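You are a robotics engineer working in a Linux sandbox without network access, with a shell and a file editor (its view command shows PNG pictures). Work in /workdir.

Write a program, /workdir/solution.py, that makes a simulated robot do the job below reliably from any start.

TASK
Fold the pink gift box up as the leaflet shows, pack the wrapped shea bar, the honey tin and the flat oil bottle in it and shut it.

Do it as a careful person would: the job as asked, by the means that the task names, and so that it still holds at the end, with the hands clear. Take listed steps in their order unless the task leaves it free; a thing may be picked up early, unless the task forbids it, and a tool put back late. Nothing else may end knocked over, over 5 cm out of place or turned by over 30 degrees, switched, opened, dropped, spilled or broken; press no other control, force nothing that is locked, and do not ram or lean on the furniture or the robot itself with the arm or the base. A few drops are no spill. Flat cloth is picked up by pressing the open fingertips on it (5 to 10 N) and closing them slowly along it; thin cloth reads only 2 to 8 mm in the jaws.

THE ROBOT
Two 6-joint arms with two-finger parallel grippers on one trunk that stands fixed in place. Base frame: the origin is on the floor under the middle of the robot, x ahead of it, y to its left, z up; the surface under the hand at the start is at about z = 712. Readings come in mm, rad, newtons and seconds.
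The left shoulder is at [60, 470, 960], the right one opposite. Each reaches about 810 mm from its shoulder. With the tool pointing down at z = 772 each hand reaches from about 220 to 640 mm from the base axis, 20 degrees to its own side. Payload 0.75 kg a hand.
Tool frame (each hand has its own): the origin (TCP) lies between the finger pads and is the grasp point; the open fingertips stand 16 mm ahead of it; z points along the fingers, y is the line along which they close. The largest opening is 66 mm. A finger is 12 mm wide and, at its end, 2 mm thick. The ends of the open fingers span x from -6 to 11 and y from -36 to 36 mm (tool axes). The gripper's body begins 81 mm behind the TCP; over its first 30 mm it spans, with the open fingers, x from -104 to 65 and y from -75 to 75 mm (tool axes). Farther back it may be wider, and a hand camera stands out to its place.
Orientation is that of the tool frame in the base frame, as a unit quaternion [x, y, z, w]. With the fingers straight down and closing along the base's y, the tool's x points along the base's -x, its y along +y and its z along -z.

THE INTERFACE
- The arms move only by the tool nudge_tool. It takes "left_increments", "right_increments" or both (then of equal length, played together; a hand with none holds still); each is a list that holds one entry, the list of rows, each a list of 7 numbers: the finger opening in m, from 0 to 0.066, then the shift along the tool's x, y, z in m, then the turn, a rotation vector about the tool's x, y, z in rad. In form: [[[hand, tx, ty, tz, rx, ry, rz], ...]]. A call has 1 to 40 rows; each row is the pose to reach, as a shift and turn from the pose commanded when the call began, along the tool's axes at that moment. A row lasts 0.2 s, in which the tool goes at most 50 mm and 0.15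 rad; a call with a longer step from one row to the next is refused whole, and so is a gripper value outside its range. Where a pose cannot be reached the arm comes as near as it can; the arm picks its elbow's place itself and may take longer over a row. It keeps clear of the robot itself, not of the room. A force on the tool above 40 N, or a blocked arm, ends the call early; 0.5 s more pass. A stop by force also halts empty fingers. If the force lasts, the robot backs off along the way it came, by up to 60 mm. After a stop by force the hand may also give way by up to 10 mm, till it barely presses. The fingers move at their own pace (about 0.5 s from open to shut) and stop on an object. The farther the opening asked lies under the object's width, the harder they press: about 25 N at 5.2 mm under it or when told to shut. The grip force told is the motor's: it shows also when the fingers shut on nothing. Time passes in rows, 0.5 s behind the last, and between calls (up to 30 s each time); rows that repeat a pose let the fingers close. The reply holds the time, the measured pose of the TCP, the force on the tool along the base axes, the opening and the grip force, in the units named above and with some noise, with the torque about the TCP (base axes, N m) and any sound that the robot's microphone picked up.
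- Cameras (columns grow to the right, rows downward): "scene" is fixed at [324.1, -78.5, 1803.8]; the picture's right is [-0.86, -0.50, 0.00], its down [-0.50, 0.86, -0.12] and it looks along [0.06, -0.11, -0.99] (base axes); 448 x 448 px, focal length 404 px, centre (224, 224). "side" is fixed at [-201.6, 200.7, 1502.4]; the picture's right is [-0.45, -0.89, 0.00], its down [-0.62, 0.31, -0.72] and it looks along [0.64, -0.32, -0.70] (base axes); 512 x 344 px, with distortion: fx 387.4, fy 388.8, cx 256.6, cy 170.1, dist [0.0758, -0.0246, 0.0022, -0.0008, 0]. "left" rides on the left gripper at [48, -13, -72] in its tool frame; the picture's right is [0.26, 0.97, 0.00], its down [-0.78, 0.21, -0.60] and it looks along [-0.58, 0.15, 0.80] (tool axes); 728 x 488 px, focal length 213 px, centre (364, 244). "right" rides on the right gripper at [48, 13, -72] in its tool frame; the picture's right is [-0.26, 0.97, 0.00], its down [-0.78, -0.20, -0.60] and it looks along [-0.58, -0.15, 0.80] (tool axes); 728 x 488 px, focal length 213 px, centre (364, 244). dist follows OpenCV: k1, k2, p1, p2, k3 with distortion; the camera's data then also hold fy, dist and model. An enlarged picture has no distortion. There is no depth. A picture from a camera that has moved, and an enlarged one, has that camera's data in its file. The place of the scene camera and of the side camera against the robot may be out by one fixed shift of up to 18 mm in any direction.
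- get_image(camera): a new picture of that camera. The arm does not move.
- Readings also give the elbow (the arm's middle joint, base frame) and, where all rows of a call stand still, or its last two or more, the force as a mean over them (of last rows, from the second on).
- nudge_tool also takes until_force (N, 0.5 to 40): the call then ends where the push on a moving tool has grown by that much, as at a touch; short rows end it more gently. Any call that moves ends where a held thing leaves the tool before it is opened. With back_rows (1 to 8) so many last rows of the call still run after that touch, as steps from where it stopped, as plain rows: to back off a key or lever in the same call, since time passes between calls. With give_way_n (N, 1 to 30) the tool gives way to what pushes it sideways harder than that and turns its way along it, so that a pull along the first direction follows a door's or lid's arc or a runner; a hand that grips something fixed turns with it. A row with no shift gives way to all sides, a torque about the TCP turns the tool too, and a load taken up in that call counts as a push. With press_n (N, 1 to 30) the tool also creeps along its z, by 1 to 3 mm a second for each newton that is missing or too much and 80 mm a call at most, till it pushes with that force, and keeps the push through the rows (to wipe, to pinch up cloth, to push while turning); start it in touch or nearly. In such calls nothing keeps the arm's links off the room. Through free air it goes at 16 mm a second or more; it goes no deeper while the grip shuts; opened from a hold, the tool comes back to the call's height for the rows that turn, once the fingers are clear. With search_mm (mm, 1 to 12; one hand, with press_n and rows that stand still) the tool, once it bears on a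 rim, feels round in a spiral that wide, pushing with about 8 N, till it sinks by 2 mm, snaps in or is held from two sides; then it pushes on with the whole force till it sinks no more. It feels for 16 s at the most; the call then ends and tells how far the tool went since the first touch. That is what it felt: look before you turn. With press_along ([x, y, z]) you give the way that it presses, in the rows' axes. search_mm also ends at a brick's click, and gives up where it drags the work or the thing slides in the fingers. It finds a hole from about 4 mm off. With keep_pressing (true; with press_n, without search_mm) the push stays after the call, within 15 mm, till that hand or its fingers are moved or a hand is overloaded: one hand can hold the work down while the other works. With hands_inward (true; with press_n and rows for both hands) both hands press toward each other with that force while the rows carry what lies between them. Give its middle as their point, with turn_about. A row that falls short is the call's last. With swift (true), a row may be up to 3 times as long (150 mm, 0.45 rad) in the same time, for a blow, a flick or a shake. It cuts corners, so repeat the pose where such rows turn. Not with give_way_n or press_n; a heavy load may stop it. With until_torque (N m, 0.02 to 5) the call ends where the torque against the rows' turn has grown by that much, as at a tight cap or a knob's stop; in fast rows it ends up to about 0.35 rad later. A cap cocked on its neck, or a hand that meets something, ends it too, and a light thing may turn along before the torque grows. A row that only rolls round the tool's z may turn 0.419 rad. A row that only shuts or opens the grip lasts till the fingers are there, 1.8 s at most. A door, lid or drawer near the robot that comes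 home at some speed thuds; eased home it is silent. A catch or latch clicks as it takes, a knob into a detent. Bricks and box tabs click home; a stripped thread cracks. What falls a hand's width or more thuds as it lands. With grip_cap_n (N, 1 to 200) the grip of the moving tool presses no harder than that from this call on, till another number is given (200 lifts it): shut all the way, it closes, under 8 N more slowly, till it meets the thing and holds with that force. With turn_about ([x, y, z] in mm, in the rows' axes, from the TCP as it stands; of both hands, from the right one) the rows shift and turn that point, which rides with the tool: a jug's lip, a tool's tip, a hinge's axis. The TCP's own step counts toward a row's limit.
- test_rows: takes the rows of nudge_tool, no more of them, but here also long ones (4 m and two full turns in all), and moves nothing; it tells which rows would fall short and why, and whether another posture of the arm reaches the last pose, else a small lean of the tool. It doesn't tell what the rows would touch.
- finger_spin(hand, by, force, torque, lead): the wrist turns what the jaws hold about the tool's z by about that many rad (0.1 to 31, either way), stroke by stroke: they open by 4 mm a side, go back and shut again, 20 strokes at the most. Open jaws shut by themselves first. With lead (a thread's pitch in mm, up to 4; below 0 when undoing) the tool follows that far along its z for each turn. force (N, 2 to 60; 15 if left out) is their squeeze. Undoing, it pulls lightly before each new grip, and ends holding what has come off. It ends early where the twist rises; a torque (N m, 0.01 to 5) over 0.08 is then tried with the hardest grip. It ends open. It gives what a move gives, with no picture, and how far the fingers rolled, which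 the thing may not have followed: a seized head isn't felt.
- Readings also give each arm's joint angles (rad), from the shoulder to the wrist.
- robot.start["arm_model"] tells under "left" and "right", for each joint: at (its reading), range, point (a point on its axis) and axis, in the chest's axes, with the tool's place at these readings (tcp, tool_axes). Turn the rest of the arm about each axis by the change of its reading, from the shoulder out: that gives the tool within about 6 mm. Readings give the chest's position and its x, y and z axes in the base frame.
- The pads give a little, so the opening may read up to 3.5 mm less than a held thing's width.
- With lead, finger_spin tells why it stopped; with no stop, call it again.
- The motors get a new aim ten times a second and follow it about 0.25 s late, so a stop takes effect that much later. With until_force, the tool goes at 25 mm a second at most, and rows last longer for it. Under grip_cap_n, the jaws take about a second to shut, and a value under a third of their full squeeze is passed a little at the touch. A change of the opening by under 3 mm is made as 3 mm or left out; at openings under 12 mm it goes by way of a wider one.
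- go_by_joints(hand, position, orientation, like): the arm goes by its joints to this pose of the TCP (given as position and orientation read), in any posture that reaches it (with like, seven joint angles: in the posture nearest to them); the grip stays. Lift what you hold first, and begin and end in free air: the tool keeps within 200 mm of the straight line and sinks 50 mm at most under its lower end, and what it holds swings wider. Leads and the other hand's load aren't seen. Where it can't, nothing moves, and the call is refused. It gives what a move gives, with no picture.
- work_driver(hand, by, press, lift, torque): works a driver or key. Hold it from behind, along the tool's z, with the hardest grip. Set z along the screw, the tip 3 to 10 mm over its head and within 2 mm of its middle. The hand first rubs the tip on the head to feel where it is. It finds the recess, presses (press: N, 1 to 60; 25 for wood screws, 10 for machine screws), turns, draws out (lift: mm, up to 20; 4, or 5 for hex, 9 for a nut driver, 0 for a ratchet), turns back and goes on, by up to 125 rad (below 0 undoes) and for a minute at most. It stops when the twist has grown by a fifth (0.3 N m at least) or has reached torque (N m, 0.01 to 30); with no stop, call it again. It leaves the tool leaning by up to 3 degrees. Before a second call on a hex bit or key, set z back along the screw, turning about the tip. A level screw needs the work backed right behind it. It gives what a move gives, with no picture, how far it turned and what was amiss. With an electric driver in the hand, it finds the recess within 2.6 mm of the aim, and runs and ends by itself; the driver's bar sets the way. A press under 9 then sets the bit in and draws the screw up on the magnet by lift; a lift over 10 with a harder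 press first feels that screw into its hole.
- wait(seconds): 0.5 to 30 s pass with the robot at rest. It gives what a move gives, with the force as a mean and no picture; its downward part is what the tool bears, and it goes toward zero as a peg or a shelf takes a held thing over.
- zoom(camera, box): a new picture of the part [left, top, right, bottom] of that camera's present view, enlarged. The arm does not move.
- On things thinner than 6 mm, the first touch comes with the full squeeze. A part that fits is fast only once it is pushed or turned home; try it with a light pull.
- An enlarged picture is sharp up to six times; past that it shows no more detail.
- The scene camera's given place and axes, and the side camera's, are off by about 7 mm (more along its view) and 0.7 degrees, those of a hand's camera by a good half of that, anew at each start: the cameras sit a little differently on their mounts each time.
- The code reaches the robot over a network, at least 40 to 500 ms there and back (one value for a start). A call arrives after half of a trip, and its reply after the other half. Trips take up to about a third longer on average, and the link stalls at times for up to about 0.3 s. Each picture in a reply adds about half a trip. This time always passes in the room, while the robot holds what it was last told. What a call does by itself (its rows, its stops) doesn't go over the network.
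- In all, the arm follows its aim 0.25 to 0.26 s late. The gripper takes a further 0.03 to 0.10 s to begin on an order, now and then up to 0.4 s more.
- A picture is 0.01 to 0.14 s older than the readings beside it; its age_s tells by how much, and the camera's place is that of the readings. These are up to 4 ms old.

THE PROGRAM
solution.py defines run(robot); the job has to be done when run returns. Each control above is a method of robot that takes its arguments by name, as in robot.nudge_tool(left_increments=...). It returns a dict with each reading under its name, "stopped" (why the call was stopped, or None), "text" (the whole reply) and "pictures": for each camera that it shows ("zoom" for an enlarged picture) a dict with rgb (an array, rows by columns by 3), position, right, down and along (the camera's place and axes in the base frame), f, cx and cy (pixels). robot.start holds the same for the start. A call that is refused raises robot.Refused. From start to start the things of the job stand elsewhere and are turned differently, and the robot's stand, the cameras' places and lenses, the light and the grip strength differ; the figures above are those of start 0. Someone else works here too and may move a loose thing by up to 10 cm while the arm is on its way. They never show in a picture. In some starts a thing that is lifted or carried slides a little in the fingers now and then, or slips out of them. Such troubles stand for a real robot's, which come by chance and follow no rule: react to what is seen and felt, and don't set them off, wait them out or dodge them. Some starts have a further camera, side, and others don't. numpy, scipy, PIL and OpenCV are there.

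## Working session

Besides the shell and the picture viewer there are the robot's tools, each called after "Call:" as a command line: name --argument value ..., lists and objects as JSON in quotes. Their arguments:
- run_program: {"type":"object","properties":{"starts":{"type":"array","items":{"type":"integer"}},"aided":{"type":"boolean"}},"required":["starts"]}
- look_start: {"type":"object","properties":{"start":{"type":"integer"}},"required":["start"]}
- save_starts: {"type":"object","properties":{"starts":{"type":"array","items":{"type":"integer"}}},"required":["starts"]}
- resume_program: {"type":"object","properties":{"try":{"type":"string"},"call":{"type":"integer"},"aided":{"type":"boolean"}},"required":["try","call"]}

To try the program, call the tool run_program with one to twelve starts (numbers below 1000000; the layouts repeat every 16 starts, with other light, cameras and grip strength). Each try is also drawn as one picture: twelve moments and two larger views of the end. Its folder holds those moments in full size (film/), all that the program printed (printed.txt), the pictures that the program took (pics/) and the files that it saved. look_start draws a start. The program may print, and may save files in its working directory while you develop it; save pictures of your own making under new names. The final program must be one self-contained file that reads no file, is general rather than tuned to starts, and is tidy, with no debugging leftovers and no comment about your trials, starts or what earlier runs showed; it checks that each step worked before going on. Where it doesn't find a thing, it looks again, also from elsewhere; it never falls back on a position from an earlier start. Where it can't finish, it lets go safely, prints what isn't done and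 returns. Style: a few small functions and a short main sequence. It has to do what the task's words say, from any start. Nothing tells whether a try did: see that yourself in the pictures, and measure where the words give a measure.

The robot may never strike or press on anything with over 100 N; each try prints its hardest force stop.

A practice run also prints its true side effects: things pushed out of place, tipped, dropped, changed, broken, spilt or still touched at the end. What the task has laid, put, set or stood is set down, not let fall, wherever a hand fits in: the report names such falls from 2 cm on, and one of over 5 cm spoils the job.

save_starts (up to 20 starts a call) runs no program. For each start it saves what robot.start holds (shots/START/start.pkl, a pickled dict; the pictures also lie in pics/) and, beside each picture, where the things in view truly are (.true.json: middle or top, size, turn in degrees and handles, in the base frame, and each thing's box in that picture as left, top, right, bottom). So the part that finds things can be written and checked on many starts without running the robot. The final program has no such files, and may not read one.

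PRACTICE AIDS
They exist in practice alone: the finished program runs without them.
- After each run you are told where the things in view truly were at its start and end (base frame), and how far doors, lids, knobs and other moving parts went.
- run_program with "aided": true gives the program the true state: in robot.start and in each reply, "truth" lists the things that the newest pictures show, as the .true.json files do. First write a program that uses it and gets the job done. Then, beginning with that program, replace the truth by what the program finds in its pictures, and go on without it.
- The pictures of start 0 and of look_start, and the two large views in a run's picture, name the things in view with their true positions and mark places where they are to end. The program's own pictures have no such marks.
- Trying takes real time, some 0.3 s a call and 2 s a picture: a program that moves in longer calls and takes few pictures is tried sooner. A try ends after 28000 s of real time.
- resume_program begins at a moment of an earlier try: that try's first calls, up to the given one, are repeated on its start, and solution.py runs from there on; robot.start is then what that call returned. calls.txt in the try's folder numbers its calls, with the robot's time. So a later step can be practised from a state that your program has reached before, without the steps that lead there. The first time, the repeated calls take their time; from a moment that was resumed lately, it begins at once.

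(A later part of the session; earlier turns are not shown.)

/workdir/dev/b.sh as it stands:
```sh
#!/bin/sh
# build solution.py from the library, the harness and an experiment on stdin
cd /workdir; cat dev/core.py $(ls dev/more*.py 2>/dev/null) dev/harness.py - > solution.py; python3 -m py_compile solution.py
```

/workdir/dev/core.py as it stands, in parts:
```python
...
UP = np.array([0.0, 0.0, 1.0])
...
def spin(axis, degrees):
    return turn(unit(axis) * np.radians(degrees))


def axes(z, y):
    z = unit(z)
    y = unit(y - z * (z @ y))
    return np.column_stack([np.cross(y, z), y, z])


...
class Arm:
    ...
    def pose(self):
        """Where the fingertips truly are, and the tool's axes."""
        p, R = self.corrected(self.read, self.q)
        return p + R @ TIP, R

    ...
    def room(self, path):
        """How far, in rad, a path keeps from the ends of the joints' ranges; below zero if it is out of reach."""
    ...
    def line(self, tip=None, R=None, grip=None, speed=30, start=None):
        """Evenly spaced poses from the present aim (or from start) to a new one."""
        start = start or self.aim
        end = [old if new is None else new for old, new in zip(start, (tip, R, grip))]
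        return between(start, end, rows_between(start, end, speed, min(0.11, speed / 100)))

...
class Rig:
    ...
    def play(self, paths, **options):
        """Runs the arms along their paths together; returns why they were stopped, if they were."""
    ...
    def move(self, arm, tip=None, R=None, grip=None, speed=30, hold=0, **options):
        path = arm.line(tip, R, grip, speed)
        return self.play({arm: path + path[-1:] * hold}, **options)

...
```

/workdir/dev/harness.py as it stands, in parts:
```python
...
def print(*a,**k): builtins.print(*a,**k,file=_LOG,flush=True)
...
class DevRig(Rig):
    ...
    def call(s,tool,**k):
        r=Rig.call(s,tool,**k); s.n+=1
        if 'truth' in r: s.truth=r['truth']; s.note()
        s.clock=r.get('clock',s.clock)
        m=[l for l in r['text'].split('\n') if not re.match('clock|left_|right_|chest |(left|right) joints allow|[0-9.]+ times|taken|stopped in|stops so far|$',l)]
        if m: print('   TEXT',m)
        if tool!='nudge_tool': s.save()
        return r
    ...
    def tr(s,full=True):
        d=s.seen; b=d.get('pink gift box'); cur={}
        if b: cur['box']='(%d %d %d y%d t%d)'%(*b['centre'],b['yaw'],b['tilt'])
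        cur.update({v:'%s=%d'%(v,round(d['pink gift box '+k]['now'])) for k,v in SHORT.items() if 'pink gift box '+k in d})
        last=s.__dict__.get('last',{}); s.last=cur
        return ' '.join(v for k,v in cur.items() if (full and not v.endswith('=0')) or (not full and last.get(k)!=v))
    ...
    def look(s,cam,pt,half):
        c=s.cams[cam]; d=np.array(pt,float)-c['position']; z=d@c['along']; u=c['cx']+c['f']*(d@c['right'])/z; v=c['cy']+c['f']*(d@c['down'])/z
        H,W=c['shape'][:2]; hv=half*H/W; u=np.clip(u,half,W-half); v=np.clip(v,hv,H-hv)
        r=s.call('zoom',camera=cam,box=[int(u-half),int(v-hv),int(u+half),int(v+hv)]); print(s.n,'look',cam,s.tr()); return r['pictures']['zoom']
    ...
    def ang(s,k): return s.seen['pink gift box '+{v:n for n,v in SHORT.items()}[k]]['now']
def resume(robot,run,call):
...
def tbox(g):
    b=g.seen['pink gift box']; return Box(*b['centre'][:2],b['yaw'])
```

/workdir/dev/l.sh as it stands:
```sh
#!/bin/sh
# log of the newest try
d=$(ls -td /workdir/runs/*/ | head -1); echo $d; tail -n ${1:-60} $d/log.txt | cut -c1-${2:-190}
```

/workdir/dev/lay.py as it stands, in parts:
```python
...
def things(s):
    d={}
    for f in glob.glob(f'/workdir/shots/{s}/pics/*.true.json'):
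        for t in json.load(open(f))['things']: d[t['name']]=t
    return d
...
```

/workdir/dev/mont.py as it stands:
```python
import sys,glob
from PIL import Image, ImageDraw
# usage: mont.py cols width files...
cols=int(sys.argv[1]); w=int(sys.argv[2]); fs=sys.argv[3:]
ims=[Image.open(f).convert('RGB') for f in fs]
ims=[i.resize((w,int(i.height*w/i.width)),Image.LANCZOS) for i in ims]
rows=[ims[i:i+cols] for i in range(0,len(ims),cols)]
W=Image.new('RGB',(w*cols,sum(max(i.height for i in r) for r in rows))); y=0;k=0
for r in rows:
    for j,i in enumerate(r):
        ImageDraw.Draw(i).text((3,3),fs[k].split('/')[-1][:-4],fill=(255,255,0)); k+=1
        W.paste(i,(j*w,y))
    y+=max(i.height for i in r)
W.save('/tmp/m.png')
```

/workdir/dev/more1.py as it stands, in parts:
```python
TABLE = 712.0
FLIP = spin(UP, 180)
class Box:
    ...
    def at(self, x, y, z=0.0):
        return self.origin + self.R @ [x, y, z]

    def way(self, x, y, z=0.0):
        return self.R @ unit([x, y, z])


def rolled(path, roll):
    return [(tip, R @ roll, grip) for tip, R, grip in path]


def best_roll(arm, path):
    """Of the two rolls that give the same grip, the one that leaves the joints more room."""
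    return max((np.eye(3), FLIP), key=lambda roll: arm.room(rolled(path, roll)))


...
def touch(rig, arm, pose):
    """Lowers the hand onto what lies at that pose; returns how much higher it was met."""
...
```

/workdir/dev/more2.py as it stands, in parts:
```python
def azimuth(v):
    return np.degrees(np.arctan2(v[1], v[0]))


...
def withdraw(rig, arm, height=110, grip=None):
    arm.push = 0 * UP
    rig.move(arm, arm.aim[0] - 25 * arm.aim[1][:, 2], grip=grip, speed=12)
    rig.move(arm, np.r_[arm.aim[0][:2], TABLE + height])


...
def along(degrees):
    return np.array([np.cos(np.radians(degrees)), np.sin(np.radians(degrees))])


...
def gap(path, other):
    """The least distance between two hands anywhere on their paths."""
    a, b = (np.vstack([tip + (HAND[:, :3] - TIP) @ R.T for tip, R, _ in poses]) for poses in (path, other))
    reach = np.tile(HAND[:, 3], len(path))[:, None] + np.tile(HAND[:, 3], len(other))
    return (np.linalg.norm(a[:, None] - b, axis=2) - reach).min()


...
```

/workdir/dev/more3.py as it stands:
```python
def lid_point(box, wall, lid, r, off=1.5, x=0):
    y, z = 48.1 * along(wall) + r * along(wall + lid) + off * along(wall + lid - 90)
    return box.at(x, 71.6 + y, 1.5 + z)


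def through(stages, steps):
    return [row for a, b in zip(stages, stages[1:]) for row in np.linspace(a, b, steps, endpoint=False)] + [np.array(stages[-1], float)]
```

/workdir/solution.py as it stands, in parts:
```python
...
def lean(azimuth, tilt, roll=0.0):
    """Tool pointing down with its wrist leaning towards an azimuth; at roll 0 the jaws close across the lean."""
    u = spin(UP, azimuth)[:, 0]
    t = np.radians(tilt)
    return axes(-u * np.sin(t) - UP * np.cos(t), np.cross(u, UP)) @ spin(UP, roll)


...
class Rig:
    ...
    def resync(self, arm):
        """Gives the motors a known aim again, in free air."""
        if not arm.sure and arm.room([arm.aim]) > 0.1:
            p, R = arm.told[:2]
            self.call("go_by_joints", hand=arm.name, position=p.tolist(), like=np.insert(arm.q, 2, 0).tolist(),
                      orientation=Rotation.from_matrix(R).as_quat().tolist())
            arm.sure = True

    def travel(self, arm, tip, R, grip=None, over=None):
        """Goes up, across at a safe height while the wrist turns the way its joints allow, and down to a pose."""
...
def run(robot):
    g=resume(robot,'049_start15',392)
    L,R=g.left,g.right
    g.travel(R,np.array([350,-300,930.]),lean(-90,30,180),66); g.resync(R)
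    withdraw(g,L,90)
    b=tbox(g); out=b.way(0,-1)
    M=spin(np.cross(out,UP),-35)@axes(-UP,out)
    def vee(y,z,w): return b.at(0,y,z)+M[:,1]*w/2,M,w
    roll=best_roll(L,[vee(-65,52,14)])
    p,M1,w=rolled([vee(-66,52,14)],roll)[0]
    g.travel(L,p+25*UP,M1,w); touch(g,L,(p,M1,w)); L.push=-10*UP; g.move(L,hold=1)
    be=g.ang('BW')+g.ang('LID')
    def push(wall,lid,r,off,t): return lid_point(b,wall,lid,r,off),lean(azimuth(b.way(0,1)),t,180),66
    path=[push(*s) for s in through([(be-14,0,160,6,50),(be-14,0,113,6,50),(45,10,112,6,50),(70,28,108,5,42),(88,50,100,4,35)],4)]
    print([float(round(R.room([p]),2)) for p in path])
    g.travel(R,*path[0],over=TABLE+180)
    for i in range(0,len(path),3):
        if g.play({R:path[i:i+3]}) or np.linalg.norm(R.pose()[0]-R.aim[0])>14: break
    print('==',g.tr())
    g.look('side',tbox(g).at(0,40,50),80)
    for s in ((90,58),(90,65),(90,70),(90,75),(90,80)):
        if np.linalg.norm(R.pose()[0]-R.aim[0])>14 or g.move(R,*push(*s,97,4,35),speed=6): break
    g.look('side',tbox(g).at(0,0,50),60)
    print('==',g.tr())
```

```bash
cd /workdir; dev/l.sh 90; d=$(ls -td runs/*/ | head -1); python3 dev/mont.py 2 600 $(ls $d/pics/*_zoom.png | tail -2)
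```

```text
/workdir/runs/052_start15/
393 R 966s [  0.4 267.1 221.5] e [ 3.2 -4.9 -8.5] t-0.4/-0.0 F [ 4  0 -1] w 65.9 0N FLAP=70 
395 R 968s [ -2.  273.2 217.2] e [ 0.8  1.2 -0.8] t-0.1/0.0 F [0 1 1] w 65.9 0N  
396 L 970s [-4.1 -3.9 30.8] e [-0.3  0.7  1.4] t-0.2/0.0 F [ 3 -4 -2] w 65.9 0N  
397 L 972s [-5.2 -4.8 92.3] e [-1.3 -0.3  2.3] t-0.3/0.0 F [ 0 -1 -2] w 65.9 0N  
398 L 978s [  0.4 -71.2  72.2] e [ 0.4  0.5 -0.8] t-34.8/-35.0 F [1 0 2] w 14.4 0N  
399 L 979s [  1.6 -72.3  52.5] e [ 1.6 -0.6 -2.5] t-34.6/-35.0 F [-1  2  2] w 14.4 0N  
400 L 981s [  1.2 -72.6  48. ] e [1.2 0.2 0.1] t-35.0/-35.0 F [-3  2  7] w 14.8 2N (352 -29 713 y179 t0) 
401 L 982s [  1.  -73.2  47.5] e [ 1.  -0.4 -0.5] t-34.8/-35.0 F [-1 -1 13] w 16.0 5N (352 -29 714 y179 t0) 
[0.66, 0.65, 0.64, 0.62, 0.61, 0.64, 0.63, 0.61, 0.59, 0.54, 0.49, 0.44, 0.41, 0.38, 0.36, 0.35, 0.34]
402 R 986s [  0.8 273.   55.5] e [ 0.8  1.5 -0.8] t-0.0/0.0 F [-2  0  2] w 65.9 0N  
403 R 988s [  1.4 250.2  48.5] e [ 1.4  1.2 -0.9] t-0.0/0.0 F [-1  0  1] w 65.9 0N  
404 R 989s [  1.2 218.8  65.9] e [1.2 0.6 0.1] t-0.0/0.0 F [ 1  0 -2] w 65.9 0N  
405 R 991s [  1.5 173.9 123.7] e [ 1.5  0.1 -0.1] t0.0/0.0 F [ 0  0 -2] w 65.9 0N LID=2 
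406 R 993s [ -2.4 102.6 153.4] e [-2.5  0.2  0.1] t0.0/0.0 F [-1 -3  0] w 65.9 0N LID=6 
407 R 995s [ -0.6  36.8 143.1] e [-0.   1.8  0.4] t-0.0/0.0 F [-2 -3  1] w 65.9 0N (352 -29 715 y178 t1) LFE=91 RFE=91 FW=90 BW=90 LID=22 
408 R 996s [ -0.6   2.2 119. ] e [-0.6  1.6 -0.5] t0.0/0.0 F [-2 -5  1] w 65.9 0N (352 -29 715 y179 t2) LID=47 
== (352 -29 715 y179 t2) LS=89 RS=89 LFE=91 RFE=91 LBE=86 RBE=85 FW=90 WT=86 IW=93 BW=90 LID=47 FLAP=70 LW=86 RW=90
409 look side (352 -29 715 y179 t1) LS=89 RS=89 LFE=91 RFE=91 LBE=86 RBE=85 FW=90 WT=86 IW=93 BW=90 LID=47 FLAP=70 LW=86 RW=90
410 R 999s [ -1.   -8.  104.8] e [-1.   1.5  0.4] t-0.0/0.0 F [-2 -4  3] w 65.9 0N LFE=90 RFE=90 LID=57 LW=87 
411 R 1000s [ -0.7  -6.4 102.5] e [-4.8  4.1  8.3] t0.2/0.0 F [ -8 -19  17] w 65.9 0N (356 -24 713 y178 t0) FW=89 BW=91 LID=58 FLAP=69 
412 R 1002s [ -1.6  -6.9 102.6] e [-8.6  4.  16.1] t0.3/0.0 F [-12 -25  25] w 65.9 0N (359 -21 713 y178 t0) WT=87 IW=92 
413 look side (359 -21 713 y178 t0) LS=89 RS=89 LFE=90 RFE=90 LBE=86 RBE=85 FW=89 WT=87 IW=92 BW=91 LID=58 FLAP=69 LW=87 RW=90
== (359 -21 713 y178 t0) LS=89 RS=89 LFE=90 RFE=90 LBE=86 RBE=85 FW=89 WT=87 IW=92 BW=91 LID=58 FLAP=69 LW=87 RW=90
```

View /tmp/m.png

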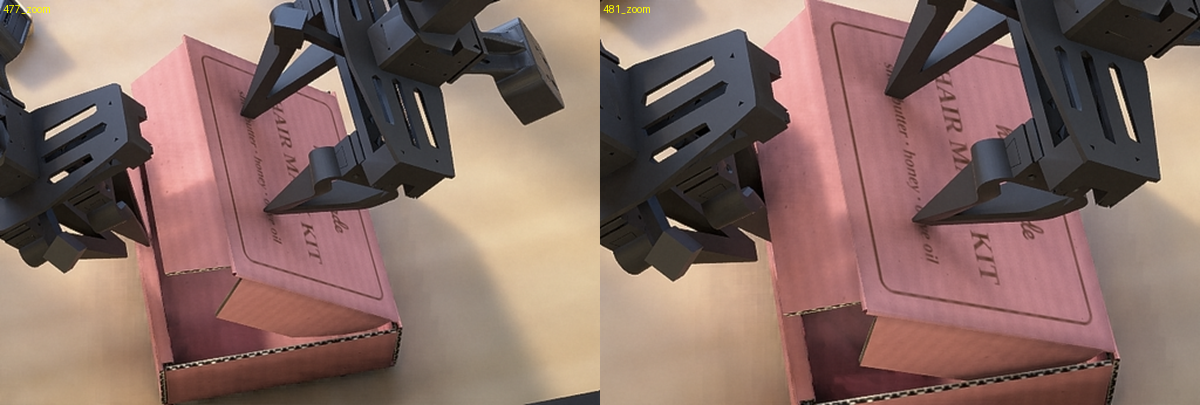

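```bash
cd /workdir; python3 - <<'E'
s=open('solution.py').read()
s=s.replace("    g.travel(R,np.array([350,-300,930.]),lean(-90,30,180),66); g.resync(R)","    g.travel(R,np.array([350,-300,1000.]),lean(-90,30,180),66); g.resync(R)")
s=s.replace("    for s in ((90,58),(90,65),(90,70),(90,75),(90,80)):","    for s in ((90,58),(90,63),(90,68),(90,72),(90,76),(90,80)):")
open('solution.py','w').write(s)
E
```

```text
(no output)
```

Call:
resume_program --try "049_start15" --call 392 --aided true

```text
start 15: the program ran to its end; ended at 1003 s after 21 calls; force stops 0; side effects: kit box roll is still touched; kit box lid is still touched; kit box flap is still touched; picture: runs/053_start15/film.png
truly, at the start (base frame, mm): pink gift box middle [432.0, -93.0, 713.0], turned 178.0 degrees; wrapped shea bar middle [586.0, 116.0, 722.0], turned -154.0 degrees; pink gift box inside top [432.0, -94.0, 715.0], turned 178.0 degrees; honey tin middle [274.0, 125.0, 722.0], turned -2.0 degrees; flat oil bottle middle [470.0, 131.0, 721.0], turned 162.0 degrees; pink gift box right side middle [321.0, -88.0, 713.0], turned to 0.0 degrees (shut 90.0, open 0.0); pink gift box right front ear middle [325.0, 9.0, 713.0], turned to -0.0 degrees (shut 90.0, open 0.0); pink gift box right back ear middle [317.0, -183.0, 713.0], turned to 0.0 degrees (shut 90.0, open 0.0); pink gift box front wall middle [436.0, 3.0, 713.0], turned to -0.0 degrees (shut 90.0, open 0.0); pink gift box back wall middle [428.0, -188.0, 713.0], turned to -0.0 degrees (shut 90.0, open 0.0); pink gift box wall top middle [437.0, 30.0, 713.0], turned to -0.0 degrees (shut 90.0, open 0.0); pink gift box inner wall middle [438.0, 57.0, 713.0], turned to 0.0 degrees (shut 90.0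, open 0.0); pink gift box right lid wing middle [324.0, -278.0, 713.0], turned to 0.0 degrees (shut 90.0, open 0.0); pink gift box left side middle [542.0, -97.0, 713.0], turned to 0.0 degrees (shut 90.0, open 0.0); blue dish middle [396.0, 270.0, 719.0], turned 0.0 degrees; pink gift box lid middle [424.0, -279.0, 713.0], turned to -0.0 degrees (shut 90.0, open 0.0)
truly, at the end (base frame, mm): pink gift box middle [358.0, -23.0, 713.0], turned 178.0 degrees; wrapped shea bar middle [586.0, 116.0, 722.0], turned -154.0 degrees; pink gift box inside top [358.0, -25.0, 715.0], turned 178.0 degrees; honey tin middle [248.0, 143.0, 722.0], turned 26.0 degrees; flat oil bottle middle [472.0, 148.0, 721.0], turned 145.0 degrees; pink gift box wall top middle [360.0, 46.0, 762.0], turned to 86.5 degrees (shut 90.0, open 0.0); pink gift box lid middle [358.0, -37.0, 796.0], turned to 58.0 degrees (shut 90.0, open 0.0); pink gift box front wall middle [360.0, 49.0, 738.0], turned to 89.3 degrees (shut 90.0, open 0.0); pink gift box inner wall middle [360.0, 42.0, 738.0], turned to 92.6 degrees (shut 90.0, open 0.0); pink gift box lid flap middle [360.0, 35.0, 819.0], turned to 69.2 degrees (shut 90.0, open 0.0); pink gift box left front ear middle [418.0, 44.0, 738.0], turned to 89.6 degrees (shut 90.0, open 0.0); pink gift box right lid wing middle [276.0, -23.0, 782.0], turned to 90.4 degrees (shut 90.0, open 0.0); pink gift box left lid wing middle [441.0, -28.0, 782.0], turned to 86.9 degrees (shut 90.0, open 0.0); pink gift box back wall middle [356.0, -94.0, 738.0], turned to 90.6 degrees (shut 90.0, open 0.0); pink gift box left side middle [445.0, -25.0, 738.0], turned to 89.1 degrees (shut 90.0, open 0.0); pink gift box right side middle [271.0, -20.0, 738.0], turned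 to 89.1 degrees (shut 90.0, open 0.0)
truly, parts that move: pink gift box right side turns from 90 (shut) to 0 (open) degrees: 0 at the start, 0 to 89.1 on the way, 89.1 at the end; pink gift box right front ear turns from 90 (shut) to 0 (open) degrees: -0 at the start, -0 to 90.8 on the way, 89.6 at the end; pink gift box right back ear turns from 90 (shut) to 0 (open) degrees: 0 at the start, 0 to 85.2 on the way, 85.2 at the end; pink gift box front wall turns from 90 (shut) to 0 (open) degrees: -0 at the start, -0 to 90.5 on the way, 89.3 at the end; pink gift box back wall turns from 90 (shut) to 0 (open) degrees: -0 at the start, -0 to 90.6 on the way, 90.6 at the end; pink gift box wall top turns from 90 (shut) to 0 (open) degrees: -0 at the start, -0 to 86.5 on the way, 86.5 at the end; pink gift box inner wall turns from 90 (shut) to 0 (open) degrees: 0 at the start, 0 to 92.8 on the way, 92.6 at the end; pink gift box right lid wing turns from 90 (shut) to 0 (open) degrees: 0 at the start, 0 to 90.4 on the way, 90.4 at the end
```

```bash
cd /workdir; dev/l.sh 14; d=$(ls -td runs/*/ | head -1); python3 dev/mont.py 2 600 $(ls $d/pics/*_zoom.png | tail -2)
```

```text
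/workdir/runs/053_start15/
402 R 987s [  0.2 272.4  56. ] e [ 0.2  0.9 -0.2] t-0.0/0.0 F [-2 -1  2] w 65.9 0N  
403 R 989s [  0.7 250.5  49.3] e [ 0.7  1.5 -0.1] t0.0/0.0 F [-2  0  2] w 65.9 0N  
404 R 990s [  0.8 218.6  66. ] e [0.8 0.4 0.2] t0.1/0.0 F [ 3  1 -3] w 65.9 0N FW=90 
405 R 992s [  1.5 173.8 123.7] e [ 1.5  0.  -0.1] t-0.1/0.0 F [-1 -1 -2] w 65.9 0N (352 -29 714 y179 t0) LID=2 
406 R 994s [ -1.1 102.3 153.3] e [-1.1 -0.1  0.1] t0.1/0.0 F [-2 -2  0] w 65.9 0N LID=6 
407 R 995s [  0.2  36.8 143.4] e [0.1 1.8 0.8] t-0.0/0.0 F [-3 -3  0] w 65.9 0N (352 -29 715 y179 t1) LFE=91 RFE=91 LID=22 
408 R 997s [ -0.6   2.4 119.2] e [-0.6  1.7 -0.3] t0.2/0.0 F [-2 -3  1] w 65.9 0N BW=90 LID=47 
== (352 -29 715 y179 t1) LS=89 RS=89 LFE=91 RFE=91 LBE=86 RBE=85 FW=90 WT=86 IW=93 BW=90 LID=47 FLAP=70 LW=86 RW=90
409 look side (352 -29 715 y179 t1) LS=89 RS=89 LFE=91 RFE=91 LBE=86 RBE=85 FW=90 WT=86 IW=93 BW=90 LID=47 FLAP=70 LW=86 RW=90
410 R 999s [ -1.2  -8.3 105.1] e [-1.2  1.2  0.7] t0.2/0.0 F [-2 -4  2] w 65.9 0N (352 -29 714 y179 t1) LFE=90 RFE=90 LID=57 LW=87 
411 R 1001s [ -1.1  -7.9 102.8] e [-3.   4.   5.6] t0.2/0.0 F [ -8 -16  14] w 65.9 0N (354 -27 713 y179 t0) FW=89 BW=91 LID=58 FLAP=69 
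412 R 1002s [ -0.8  -8.2 102.7] e [-6.9  3.5 13. ] t0.4/0.0 F [ -9 -22  22] w 65.9 0N (358 -23 713 y178 t0) 
413 look side (358 -23 713 y178 t0) LS=89 RS=89 LFE=90 RFE=90 LBE=86 RBE=85 FW=89 WT=86 IW=93 BW=91 LID=58 FLAP=69 LW=87 RW=90
== (358 -23 713 y178 t0) LS=89 RS=89 LFE=90 RFE=90 LBE=86 RBE=85 FW=89 WT=86 IW=93 BW=91 LID=58 FLAP=69 LW=87 RW=90
```

View /tmp/m.png

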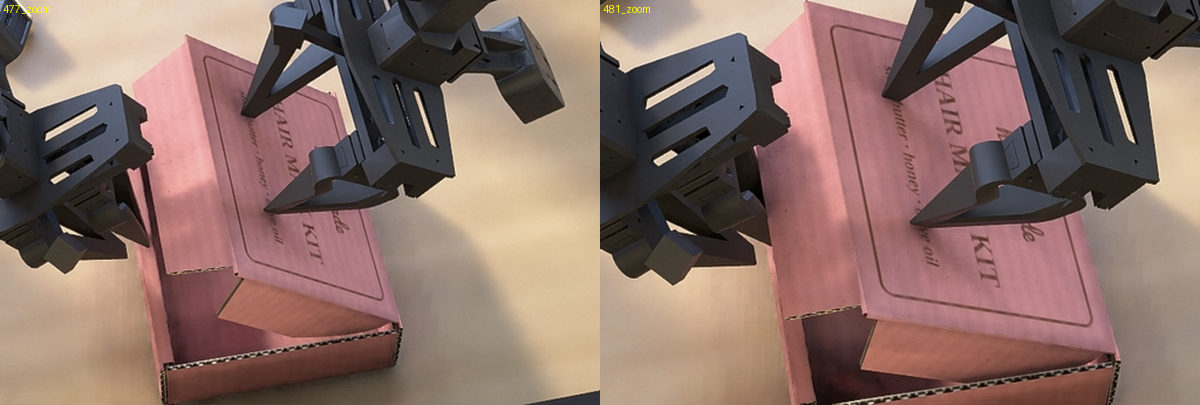

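```bash
cd /workdir; dev/b.sh <<'E'
def run(robot):
    g=resume(robot,'049_start15',376)
    L,R=g.left,g.right
    b=tbox(g)
    def wing(sx,wall,lid,grip=0): return lid_point(b,wall,lid,70,-18,82.5*sx),spin(b.way(1,0),wall+lid-40)@axes(-UP,b.way(1,0)),grip
    c=[]
    for sx in (1,-1):
        for k,roll in enumerate((np.eye(3),FLIP)):
            path=rolled([wing(sx,*s) for s in through([(0,0),(15,4),(35,4),(56,4)],4)],roll)
            print(sx,k,'%.2f %.0f'%(R.room(path),gap(path,[L.aim]))); c.append((min(R.room(path)*300,gap(path,[L.aim])),len(c),path))
    path=max(c)[2]; print(max(c)[:2])
    g.travel(R,path[0][0]-35*path[0][1][:,2],path[0][1],30,over=TABLE+100)
    g.move(R,path[0][0],speed=12,hold=1)
    g.play({R:path[:1]*3},grip_cap_n=20)
    g.play({R:path+path[-1:]*3})
    g.play({R:path[:4:-1]})
    g.move(R,grip=20,hold=2)
    withdraw(g,R,200)
    g.look('side',tbox(g).at(0,80,50),100)
    withdraw(g,L,90)
    b=tbox(g); out=b.way(0,-1)
    M=spin(np.cross(out,UP),-42)@axes(-UP,out)
    def vee(y,z,w): return b.at(0,y,z)+M[:,1]*w/2,M,w
    roll=best_roll(L,[vee(-65,52,14)])
    p,M1,w=rolled([vee(-65,52,15)],roll)[0]
    g.travel(L,p+25*UP,M1,w); touch(g,L,(p,M1,w)); L.push=-10*UP; g.move(L,hold=1)
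    be=g.ang('BW')+g.ang('LID')
    def push(wall,lid,r,off,t): return lid_point(b,wall,lid,r,off),lean(azimuth(b.way(0,1)),t,180),66
    path=[push(*s) for s in through([(6,0,160,6,50),(6,0,113,6,50),(45,10,112,6,50),(70,28,108,5,42),(88,50,100,4,35)],4)]
    g.travel(R,*path[0],over=TABLE+180)
    for i in range(0,len(path),3):
        if g.play({R:path[i:i+3]}) or np.linalg.norm(R.pose()[0]-R.aim[0])>14: break
    print('==',g.tr())
    for s in ((90,58),(90,63),(90,68),(90,72),(90,76),(90,80)):
        if np.linalg.norm(R.pose()[0]-R.aim[0])>10 or g.move(R,*push(*s,97,4,35),speed=6): break
    g.look('side',tbox(g).at(0,0,50),60)
    print('==',g.tr())
E
```

```text
(no output)
```

Call:
resume_program --try "049_start15" --call 376 --aided true

```text
start 15: the program ran to its end; ended at 998 s after 29 calls; force stops 0; side effects: kit box roll is still touched; kit box lid is still touched; picture: runs/054_start15/film.png
truly, at the start (base frame, mm): pink gift box middle [432.0, -93.0, 713.0], turned 178.0 degrees; wrapped shea bar middle [586.0, 116.0, 722.0], turned -154.0 degrees; pink gift box inside top [432.0, -94.0, 715.0], turned 178.0 degrees; honey tin middle [274.0, 125.0, 722.0], turned -2.0 degrees; flat oil bottle middle [470.0, 131.0, 721.0], turned 162.0 degrees; pink gift box right side middle [321.0, -88.0, 713.0], turned to 0.0 degrees (shut 90.0, open 0.0); pink gift box right front ear middle [325.0, 9.0, 713.0], turned to -0.0 degrees (shut 90.0, open 0.0); pink gift box right back ear middle [317.0, -183.0, 713.0], turned to 0.0 degrees (shut 90.0, open 0.0); pink gift box front wall middle [436.0, 3.0, 713.0], turned to -0.0 degrees (shut 90.0, open 0.0); pink gift box back wall middle [428.0, -188.0, 713.0],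 turned to -0.0 degrees (shut 90.0, open 0.0); pink gift box wall top middle [437.0, 30.0, 713.0], turned to -0.0 degrees (shut 90.0, open 0.0); pink gift box inner wall middle [438.0, 57.0, 713.0], turned to 0.0 degrees (shut 90.0, open 0.0); pink gift box right lid wing middle [324.0, -278.0, 713.0], turned to 0.0 degrees (shut 90.0, open 0.0); pink gift box left side middle [542.0, -97.0, 713.0], turned to 0.0 degrees (shut 90.0, open 0.0); blue dish middle [396.0, 270.0, 719.0], turned 0.0 degrees; pink gift box lid middle [424.0, -279.0, 713.0], turned to -0.0 degrees (shut 90.0, open 0.0)
truly, at the end (base frame, mm): pink gift box middle [353.0, -27.0, 714.0], turned 178.0 degrees; wrapped shea bar middle [586.0, 116.0, 722.0], turned -154.0 degrees; pink gift box inside top [353.0, -29.0, 716.0], turned 178.0 degrees; honey tin middle [248.0, 143.0, 722.0], turned 26.0 degrees; flat oil bottle middle [472.0, 148.0, 721.0], turned 145.0 degrees; pink gift box wall top middle [355.0, 41.0, 761.0], turned to 89.7 degrees (shut 90.0, open 0.0); pink gift box lid flap middle [354.0, 34.0, 781.0], turned to 97.2 degrees (shut 90.0, open 0.0); pink gift box lid middle [352.0, -33.0, 782.0], turned to 72.1 degrees (shut 90.0, open 0.0); pink gift box front wall middle [355.0, 45.0, 738.0], turned to 90.3 degrees (shut 90.0, open 0.0); pink gift box inner wall middle [355.0, 38.0, 738.0], turned to 90.1 degrees (shut 90.0, open 0.0); pink gift box left front ear middle [412.0, 40.0, 738.0], turned to 90.6 degrees (shut 90.0, open 0.0); pink gift box left lid wing middle [436.0, -28.0, 765.0], turned to 87.3 degrees (shut 90.0, open 0.0); pink gift box right lid wing middle [272.0, -23.0, 765.0], turned to 93.2 degrees (shut 90.0, open 0.0); pink gift box back wall middle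 [351.0, -98.0, 739.0], turned to 91.0 degrees (shut 90.0, open 0.0); pink gift box left side middle [439.0, -29.0, 738.0], turned to 89.2 degrees (shut 90.0, open 0.0); pink gift box right side middle [266.0, -24.0, 738.0], turned to 89.2 degrees (shut 90.0, open 0.0)
truly, parts that move: pink gift box right side turns from 90 (shut) to 0 (open) degrees: 0 at the start, 0 to 89.2 on the way, 89.2 at the end; pink gift box right front ear turns from 90 (shut) to 0 (open) degrees: -0 at the start, -0 to 90.8 on the way, 90.6 at the end; pink gift box right back ear turns from 90 (shut) to 0 (open) degrees: 0 at the start, 0 to 85.2 on the way, 85.2 at the end; pink gift box front wall turns from 90 (shut) to 0 (open) degrees: -0 at the start, -0 to 90.5 on the way, 90.3 at the end; pink gift box back wall turns from 90 (shut) to 0 (open) degrees: -0 at the start, -0 to 91 on the way, 91 at the end; pink gift box wall top turns from 90 (shut) to 0 (open) degrees: -0 at the start, -0 to 89.7 on the way, 89.7 at the end; pink gift box inner wall turns from 90 (shut) to 0 (open) degrees: 0 at the start, 0 to 92.8 on the way, 90.1 at the end; pink gift box right lid wing turns from 90 (shut) to 0 (open) degrees: 0 at the start, 0 to 93.2 on the way, 93.2 at the end
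```

```bash
cd /workdir; dev/l.sh 44; d=$(ls -td runs/*/ | head -1); python3 dev/mont.py 2 600 $(ls $d/pics/*_zoom.png | tail -2)
```

```text
/workdir/runs/054_start15/
1 0 0.06 28
1 1 0.09 59
-1 0 0.34 23
-1 1 0.36 55
(np.float64(54.70708897638829), 3)
377 R 942s [-80.2 212.4  46.4] e [1.3 0.1 0.1] t-0.0/0.0 F [-2  0  1] w 29.6 0N (352 -29 713 y179 t0) 
378 R 944s [-81.3 188.7  19. ] e [ 0.2 -1.  -0.5] t0.2/0.0 F [-2 -2  2] w 29.6 0N  
379 R 946s [-81.2 187.7  18.9] e [ 0.3 -2.  -0.6] t0.1/0.0 F [-2 -2  2] w 2.0 20N LW=90 
380 R 951s [-81.9 120.2 108.5] e [-0.4  2.3 -2.5] t0.1/-0.0 F [-4 -4 -3] w 2.0 20N LBE=87 BW=55 LID=5 
381 R 953s [-80.8 172.6  63.8] e [ 0.7 -0.9  1. ] t0.4/0.0 F [ 4  4 -3] w 2.0 20N LBE=86 LID=1 LW=91 
382 R 956s [-80.3 172.7  63.4] e [ 1.2 -0.7  0.6] t0.2/0.0 F [ 0 -1  0] w 19.9 0N LID=0 LW=86 
383 R 958s [-81.1 180.   87.5] e [ 0.4 -0.4  0.6] t0.2/0.0 F [ 4  2 -2] w 19.9 0N  
384 R 960s [-81.5 180.3 201.7] e [ 0.  -0.   1.7] t0.5/0.0 F [ 1 -1 -2] w 19.9 0N BW=21 
385 look side (352 -29 713 y179 t0) LS=89 RS=89 LFE=90 RFE=90 LBE=86 RBE=85 FW=89 WT=86 IW=93 BW=21 FLAP=87 LW=86 RW=93
386 L 962s [-5.2 -3.1 30.7] e [-0.4  1.4  1.3] t-0.2/0.0 F [ 2 -4 -2] w 65.9 0N (351 -28 713 y179 t0) 
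387 L 964s [-4.9 -3.8 92.8] e [-0.   0.7  2.8] t-0.2/0.0 F [ 1  0 -3] w 65.9 0N  
388 L 970s [ -0.6 -69.5  72.9] e [-0.6  1.   0.9] t-42.1/-42.0 F [ 0 -1  2] w 15.2 0N  
389 L 971s [  0.9 -72.1  53.4] e [ 0.9 -1.6 -0.6] t-41.8/-42.0 F [-2  1  2] w 15.2 0N  
390 L 973s [ -0.4 -72.2  47.1] e [-1.4 -0.7  0.1] t-41.9/-42.0 F [-2  2  7] w 15.6 1N (352 -29 713 y179 t0) FW=90 
391 L 974s [ -0.8 -72.6  46.8] e [-1.8 -1.  -0.2] t-42.0/-42.0 F [-1  1 14] w 16.4 3N  
392 R 979s [  2.4 278.9  17.7] e [1.4 0.7 0.4] t0.0/0.0 F [-2  0  2] w 65.5 0N  
393 R 981s [  2.6 254.3  15.6] e [ 1.6 -0.6  0.8] t0.1/0.0 F [-2 -1  2] w 65.5 0N  
394 R 982s [  0.7 225.1  44.9] e [-0.3 -0.8  0.7] t0.0/0.0 F [ 2  0 -3] w 65.5 0N  
395 R 984s [  1.5 174.6 122.5] e [ 0.5  0.8 -1.3] t-0.1/0.0 F [-1  0 -2] w 65.5 0N (352 -29 715 y179 t1) LFE=91 RFE=91 LID=6 
396 R 986s [  3.4 102.8 152.1] e [ 2.4  0.4 -1.2] t0.3/0.0 F [-2 -2 -1] w 65.5 0N LID=9 
397 R 987s [  0.8  37.7 143.2] e [-0.2  2.7  0.5] t0.3/0.0 F [-3 -4  2] w 65.5 1N BW=90 LID=22 
398 R 989s [ -0.    4.  121.3] e [-1.   3.3  1.8] t0.0/0.0 F [-1 -3  1] w 65.5 0N LID=45 
== (352 -29 715 y179 t1) LS=89 RS=89 LFE=91 RFE=91 LBE=86 RBE=85 FW=90 WT=86 IW=93 BW=90 LID=45 FLAP=87 LW=86 RW=93
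399 R 990s [ -0.3  -7.9 105.1] e [-1.3  1.6  0.7] t-0.0/0.0 F [-1 -4  3] w 65.5 0N (352 -29 714 y179 t0) LFE=90 RFE=90 LID=57 LW=87 
400 R 992s [ -0.6 -13.   98.1] e [-1.6  1.   0.9] t-0.0/0.0 F [-2 -4  2] w 65.5 0N LID=62 
401 R 993s [ -0.8 -16.9  90.9] e [-1.8  0.9  1.3] t-0.0/0.0 F [-2 -5  4] w 65.5 0N LID=67 
402 R 995s [ -1.5 -18.5  91.1] e [-2.5  1.9  7.7] t0.1/0.0 F [ -8 -17  16] w 65.9 2N (352 -29 714 y179 t1) WT=87 BW=91 
403 R 996s [ -2.5 -20.4  85. ] e [-3.9  1.2  8. ] t0.0/0.0 F [ -5 -12  13] w 65.9 1N (352 -28 714 y178 t0) WT=88 IW=92 LID=71 FLAP=94 
404 R 997s [ -3.3 -22.3  83.7] e [-4.7 -0.2 13.3] t0.1/0.0 F [ -9 -16  21] w 65.9 0N (352 -27 714 y178 t1) WT=89 IW=91 LID=72 FLAP=97 
405 look side (353 -27 714 y178 t1) LS=89 RS=89 LFE=91 RFE=91 LBE=86 RBE=85 FW=90 WT=90 IW=90 BW=91 LID=72 FLAP=97 LW=87 RW=93
== (353 -27 714 y178 t1) LS=89 RS=89 LFE=91 RFE=91 LBE=86 RBE=85 FW=90 WT=90 IW=90 BW=91 LID=72 FLAP=97 LW=87 RW=93
```

View /tmp/m.png

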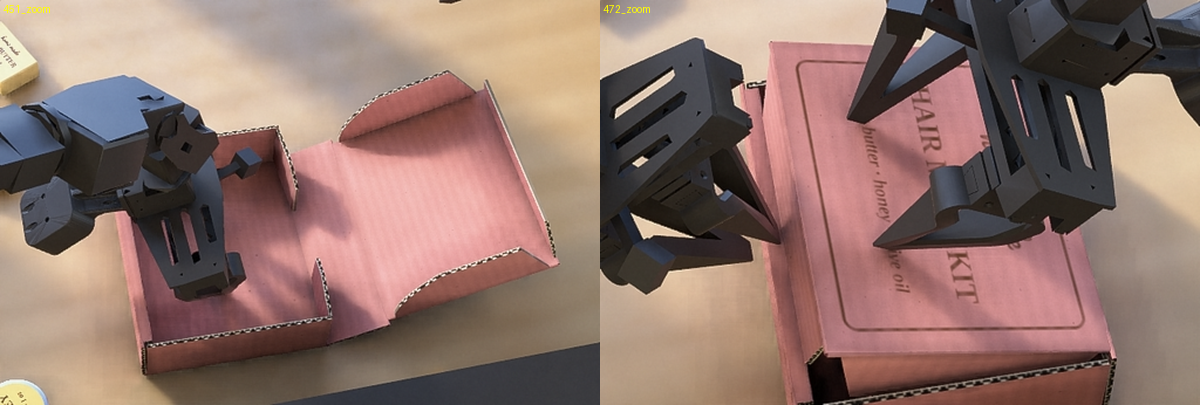

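```bash
cd /workdir; dev/b.sh <<'E'
def run(robot):
    g=resume(robot,'054_start15',399)
    L,R=g.left,g.right
    b=tbox(g)
    def push(wall,lid,r,off,t): return lid_point(b,wall,lid,r,off),lean(azimuth(b.way(0,1)),t,180),66
    def tuck(lid,flap,d=26):
        y,z=133*along(90+lid)+d*along(90+lid+flap)+3*along(lid+flap)
        return b.at(0,71.6+y,49.6+z),L.aim[1],0
    L.push=0*UP
    g.play({L:L.line(b.at(0,-84,62),speed=8)})
    g.play({L:L.line(b.at(0,-84,80),grip=0,speed=8)})
    g.move(R,*push(90,65,97,4,35),speed=6)
    for f in (90,100,110): g.move(L,*tuck(65,f),speed=5,hold=1)
    g.look('side',tbox(g).at(0,0,50),60)
    for l,f in((68,109),(71,107),(74,105),(76,103)):
        g.play({L:[tuck(l,f)]*2,R:[push(90,l+1,97,4,35)]*2})
    g.look('side',tbox(g).at(0,0,50),60)
    g.move(L,b.at(0,-100,66),speed=10)
    for l in (80,84,88,91,94):
        g.move(R,*push(90,l,97,4,35),speed=6,hold=1)
    g.call('wait',seconds=2)
    g.look('side',tbox(g).at(0,0,50),60)
    withdraw(g,R,150)
    g.call('wait',seconds=5)
    g.look('side',tbox(g).at(0,0,50),60)
    print('==',g.tr())
E
```

```text
(no output)
```

Call:
resume_program --try "054_start15" --call 399 --aided true

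```text
start 15: the program ran to its end; ended at 1030 s after 24 calls; force stops 0; side effects: none; picture: runs/055_start15/film.png
truly, at the start (base frame, mm): pink gift box middle [432.0, -93.0, 713.0], turned 178.0 degrees; wrapped shea bar middle [586.0, 116.0, 722.0], turned -154.0 degrees; pink gift box inside top [432.0, -94.0, 715.0], turned 178.0 degrees; honey tin middle [274.0, 125.0, 722.0], turned -2.0 degrees; flat oil bottle middle [470.0, 131.0, 721.0], turned 162.0 degrees; pink gift box right side middle [321.0, -88.0, 713.0], turned to 0.0 degrees (shut 90.0, open 0.0); pink gift box right front ear middle [325.0, 9.0, 713.0], turned to -0.0 degrees (shut 90.0, open 0.0); pink gift box right back ear middle [317.0, -183.0, 713.0], turned to 0.0 degrees (shut 90.0, open 0.0); pink gift box front wall middle [436.0, 3.0, 713.0], turned to -0.0 degrees (shut 90.0, open 0.0); pink gift box back wall middle [428.0, -188.0, 713.0], turned to -0.0 degrees (shut 90.0, open 0.0); pink gift box wall top middle [437.0, 30.0, 713.0], turned to -0.0 degrees (shut 90.0, open 0.0); pink gift box inner wall middle [438.0, 57.0, 713.0], turned to 0.0 degrees (shut 90.0, open 0.0); pink gift box right lid wing middle [324.0, -278.0, 713.0], turned to 0.0 degrees (shut 90.0, open 0.0); pink gift box left side middle [542.0, -97.0, 713.0], turned to 0.0 degrees (shut 90.0, open 0.0); blue dish middle [396.0, 270.0, 719.0], turned 0.0 degrees; pink gift box lid middle [424.0, -279.0, 713.0], turned to -0.0 degrees (shut 90.0, open 0.0)
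truly, at the end (base frame, mm): pink gift box middle [350.0, -28.0, 713.0], turned 178.0 degrees; wrapped shea bar middle [586.0, 116.0, 722.0], turned -154.0 degrees; pink gift box inside top [350.0, -29.0, 715.0], turned 178.0 degrees; honey tin middle [248.0, 143.0, 722.0], turned 26.0 degrees; flat oil bottle middle [472.0, 148.0, 721.0], turned 145.0 degrees; pink gift box wall top middle [352.0, 41.0, 762.0], turned to 86.3 degrees (shut 90.0, open 0.0); pink gift box front wall middle [352.0, 44.0, 738.0], turned to 89.4 degrees (shut 90.0, open 0.0); pink gift box lid flap middle [352.0, 33.0, 745.0], turned to 88.1 degrees (shut 90.0, open 0.0); pink gift box inner wall middle [352.0, 37.0, 738.0], turned to 92.8 degrees (shut 90.0, open 0.0); pink gift box left front ear middle [410.0, 39.0, 738.0], turned to 89.6 degrees (shut 90.0, open 0.0); pink gift box lid middle [350.0, -35.0, 763.0], turned to 91.3 degrees (shut 90.0, open 0.0); pink gift box left lid wing middle [433.0, -34.0, 745.0], turned to 87.7 degrees (shut 90.0, open 0.0); pink gift box left side middle [437.0, -30.0, 738.0], turned to 89.5 degrees (shut 90.0, open 0.0); pink gift box right lid wing middle [269.0, -29.0, 745.0], turned to 93.1 degrees (shut 90.0, open 0.0); pink gift box right side middle [264.0, -25.0, 738.0], turned to 89.5 degrees (shut 90.0, open 0.0); pink gift box back wall middle [348.0, -100.0, 738.0], turned to 87.3 degrees (shut 90.0, open 0.0)
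truly, parts that move: pink gift box right side turns from 90 (shut) to 0 (open) degrees: 0 at the start, 0 to 89.5 on the way, 89.5 at the end; pink gift box right front ear turns from 90 (shut) to 0 (open) degrees: -0 at the start, -0 to 90.8 on the way, 89.6 at the end; pink gift box right back ear turns from 90 (shut) to 0 (open) degrees: 0 at the start, 0 to 85.2 on the way, 85.2 at the end; pink gift box front wall turns from 90 (shut) to 0 (open) degrees: -0 at the start, -0 to 90.5 on the way, 89.4 at the end; pink gift box back wall turns from 90 (shut) to 0 (open) degrees: -0 at the start, -0 to 90.5 on the way, 87.3 at the end; pink gift box wall top turns from 90 (shut) to 0 (open) degrees: -0 at the start, -0 to 86.4 on the way, 86.3 at the end; pink gift box inner wall turns from 90 (shut) to 0 (open) degrees: 0 at the start, 0 to 92.8 on the way, 92.8 at the end; pink gift box right lid wing turns from 90 (shut) to 0 (open) degrees: 0 at the start, 0 to 93.2 on the way, 93.1 at the end
```

```bash
cd /workdir; dev/l.sh 44; d=$(ls -td runs/*/ | head -1); python3 dev/mont.py 4 450 $(ls $d/pics/*_zoom.png | tail -4)
```

```text
/workdir/runs/055_start15/
400 L 992s [  1.3 -80.6  62.8] e [1.  0.4 0.8] t-41.9/-42.0 F [ 3 -3 -2] w 15.2 0N (351 -26 713 y178 t0) FW=89 LID=56 
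401 L 994s [ -0.5 -80.9  80.1] e [-0.9  0.2  0.1] t-41.7/-42.0 F [ 2 -2 -4] w 0.0 25N  
402 R 995s [ -1.  -11.6  95.9] e [-0.1 -0.9  1.6] t0.0/0.0 F [-2 -3  3] w 65.5 0N (351 -25 713 y178 t0) LID=63 
403 L 997s [ -1.2 -60.3  82.5] e [-1.2 -1.6 -1. ] t-41.5/-42.0 F [-2  4  1] w 0.0 25N LID=64 FLAP=93 
404 L 999s [ -2.3 -57.1  80.2] e [-2.2 -2.5 -1.3] t-41.5/-42.0 F [-3  5  2] w 0.0 25N FLAP=101 
405 L 1000s [ -2.3 -53.5  78.6] e [-2.1 -3.3 -1.6] t-41.4/-42.0 F [-2  3  2] w 0.0 24N FLAP=108 
406 look side (351 -25 713 y178 t0) LS=89 RS=89 LFE=90 RFE=90 LBE=86 RBE=85 FW=89 WT=86 IW=93 BW=90 LID=64 FLAP=108 LW=87 RW=93
407 L 1002s [ -1.1 -54.9  72.4] e [-1.  -0.8 -1.3] t-42.0/-42.0 F [1 0 0] w 0.0 24N (351 -27 713 y178 t0) LID=68 FLAP=110 
407 R 1002s [ -1.2 -15.9  89.4] e [-0.4 -0.3  1.3] t0.0/0.0 F [-3 -5  3] w 65.5 0N  
408 L 1004s [ -0.8 -57.6  65.6] e [-0.7 -1.5 -1.5] t-41.9/-42.0 F [1 0 1] w 0.0 25N LID=71 FLAP=106 
408 R 1004s [ -1.4 -17.8  84.8] e [-0.7 -0.3  1.5] t0.0/0.0 F [-3 -3  2] w 65.5 0N  
409 L 1005s [  0.2 -58.6  59.5] e [ 0.2 -0.9 -0.8] t-42.1/-42.0 F [1 0 2] w 0.0 25N LID=75 FLAP=105 
409 R 1005s [ -1.5 -19.7  79.1] e [-0.8 -0.6  0.6] t0.0/0.0 F [-2 -4  4] w 65.5 0N  
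410 L 1006s [  0.4 -59.9  55.4] e [ 0.4 -0.9 -0.5] t-42.1/-42.0 F [0 0 2] w 0.0 25N LID=77 FLAP=103 
410 R 1006s [ -1.8 -20.6  76.1] e [-1.1 -0.6  0.8] t-0.0/0.0 F [-3 -3  2] w 65.5 0N  
411 look side (351 -27 713 y178 t0) LS=89 RS=89 LFE=90 RFE=90 LBE=86 RBE=85 FW=89 WT=86 IW=93 BW=90 LID=77 FLAP=102 LW=87 RW=93
412 L 1009s [  1.  -96.7  66.9] e [0.3 0.3 0.9] t-42.2/-42.0 F [ 2 -2 -2] w 0.0 25N (351 -26 713 y178 t0) FLAP=98 
413 R 1010s [ -1.9 -21.4  71.9] e [-1.2 -1.1  1.6] t-0.0/0.0 F [-2 -2  3] w 65.5 0N LID=80 FLAP=97 
414 R 1012s [ -2.  -22.7  65.1] e [-1.3 -1.2  1.4] t-0.0/0.0 F [-3 -2  3] w 65.5 0N LID=84 FLAP=95 LW=88 
415 R 1014s [ -0.9 -23.   58.8] e [-1.2 -1.8  1.8] t0.0/0.0 F [-1 -3  3] w 65.5 0N (352 -25 713 y178 t0) LID=88 FLAP=92 
416 R 1015s [ -1.9 -23.   54.2] e [-1.2 -1.5  2.3] t0.0/0.0 F [-2 -3  4] w 65.5 0N (351 -25 713 y178 t0) LID=91 FLAP=90 
417 R 1016s [ -1.3 -24.1  51.8] e [-1.6 -2.7  5. ] t0.1/0.0 F [-2 -4  7] w 65.5 0N (352 -25 713 y178 t0) LS=90 LID=92 FLAP=88 
419 look side (352 -24 713 y178 t0) LS=90 RS=89 LFE=90 RFE=90 LBE=86 RBE=85 FW=89 WT=86 IW=93 BW=90 LID=92 FLAP=88 LW=88 RW=93
420 R 1022s [ -2.3 -10.5  68.4] e [-0.4 -0.4  1.1] t0.0/0.0 F [ 2  3 -3] w 65.5 0N (350 -28 713 y178 t0) BW=87 LID=91 
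421 R 1024s [ -4.5 -10.1 151. ] e [-2.7  0.1  1. ] t0.1/0.0 F [ 1  0 -2] w 65.5 0N RS=90 
423 look side (350 -28 713 y178 t0) LS=90 RS=90 LFE=90 RFE=90 LBE=86 RBE=85 FW=89 WT=86 IW=93 BW=87 LID=91 FLAP=88 LW=88 RW=93
== (350 -28 713 y178 t0) LS=90 RS=90 LFE=90 RFE=90 LBE=86 RBE=85 FW=89 WT=86 IW=93 BW=87 LID=91 FLAP=88 LW=88 RW=93
```

View /tmp/m.png

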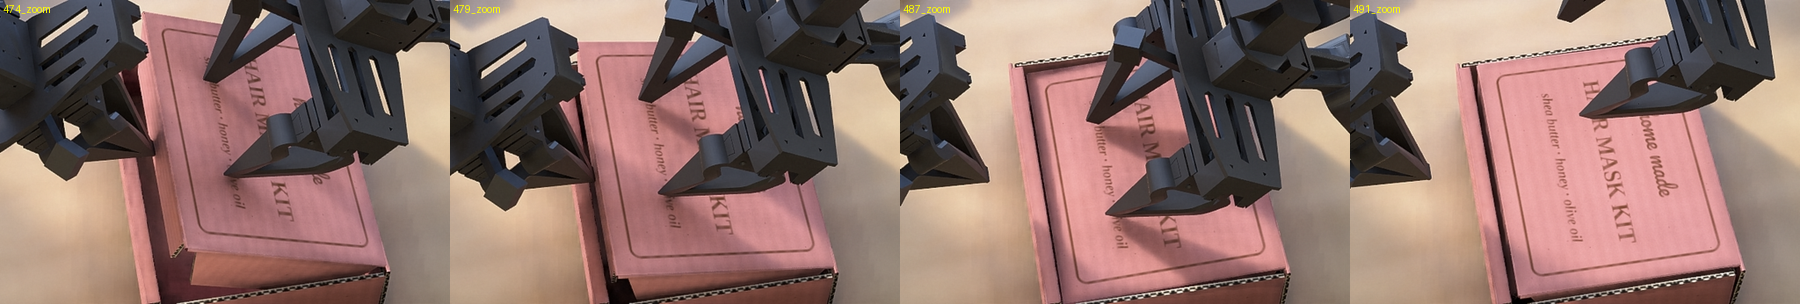

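```bash
cd /workdir; python3 dev/lay.py 365 -30 180; python3 - <<'E'
import sys;sys.path.insert(0,'dev')
import numpy as np
from lay import things
for s in range(16):
    d=things(s); o=[]
    for n in('wrapped shea bar','honey tin','flat oil bottle'):
        t=d.get(n)
        if not t: o.append('-'); continue
        x,y=t['centre'][:2]; dl,dr=np.hypot(x-60,y-470),np.hypot(x-60,y+470)
        o.append('%4d %4d %4d %s%d'%(x,y,t['yaw'],'L' if dl<dr else 'R',min(dl,dr)))
    print(s,' | '.join(o), [ (n,t['centre'][:2]) for n,t in d.items() if 'leaflet' in n or 'card' in n][:1])
E
```

```text
0  585  -80   46 R654 |  344   89   95 L475 |  454   18  121 L599 []
1  492  -30  173 R616 |  327   35 -100 L510 |  465   92  133 L553 [('leaflet', [486.0, -603.0])]
2  518  186  138 L538 |  280  159  118 L380 |  364  183 -158 L418 []
3  573   36   21 L671 |  335  146 -177 L424 |  488  104  157 L563 []
4  581  112  -85 L632 |  249  153 -113 L369 |  379  171  109 L437 []
5  427  109   54 L514 |  339   54 -173 L500 |  513  140  146 L560 []
6  418  197  -70 L450 |  323  207   21 L371 |  604   98   26 L659 []
7  459   73  -83 L562 |  310   98 -124 L448 |  548  136   79 L591 []
8  472   17  130 L612 |  606  204   92 L607 |  327   31  132 L513 []
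9  330  143   -8 L424 |  547  -70  -81 R630 |  590   99  -30 L646 []
10  380  120  -75 L474 |  233   59   44 L445 |  577   61   98 L659 []
11  250   22  174 L486 |  364  112   56 L469 |  506   66   43 L601 []
12  629  103   57 L677 |  326  203 -168 L376 |  518  197 -112 L533 []
13  593   91  -87 L654 |  468   29   45 L600 |  499  124   51 L558 []
14  595   45   18 L683 |  291  159 -103 L387 |  553  188   66 L567 []
15  586  116 -154 L634 |  274  125   -2 L405 |  470  131  162 L531 []
```

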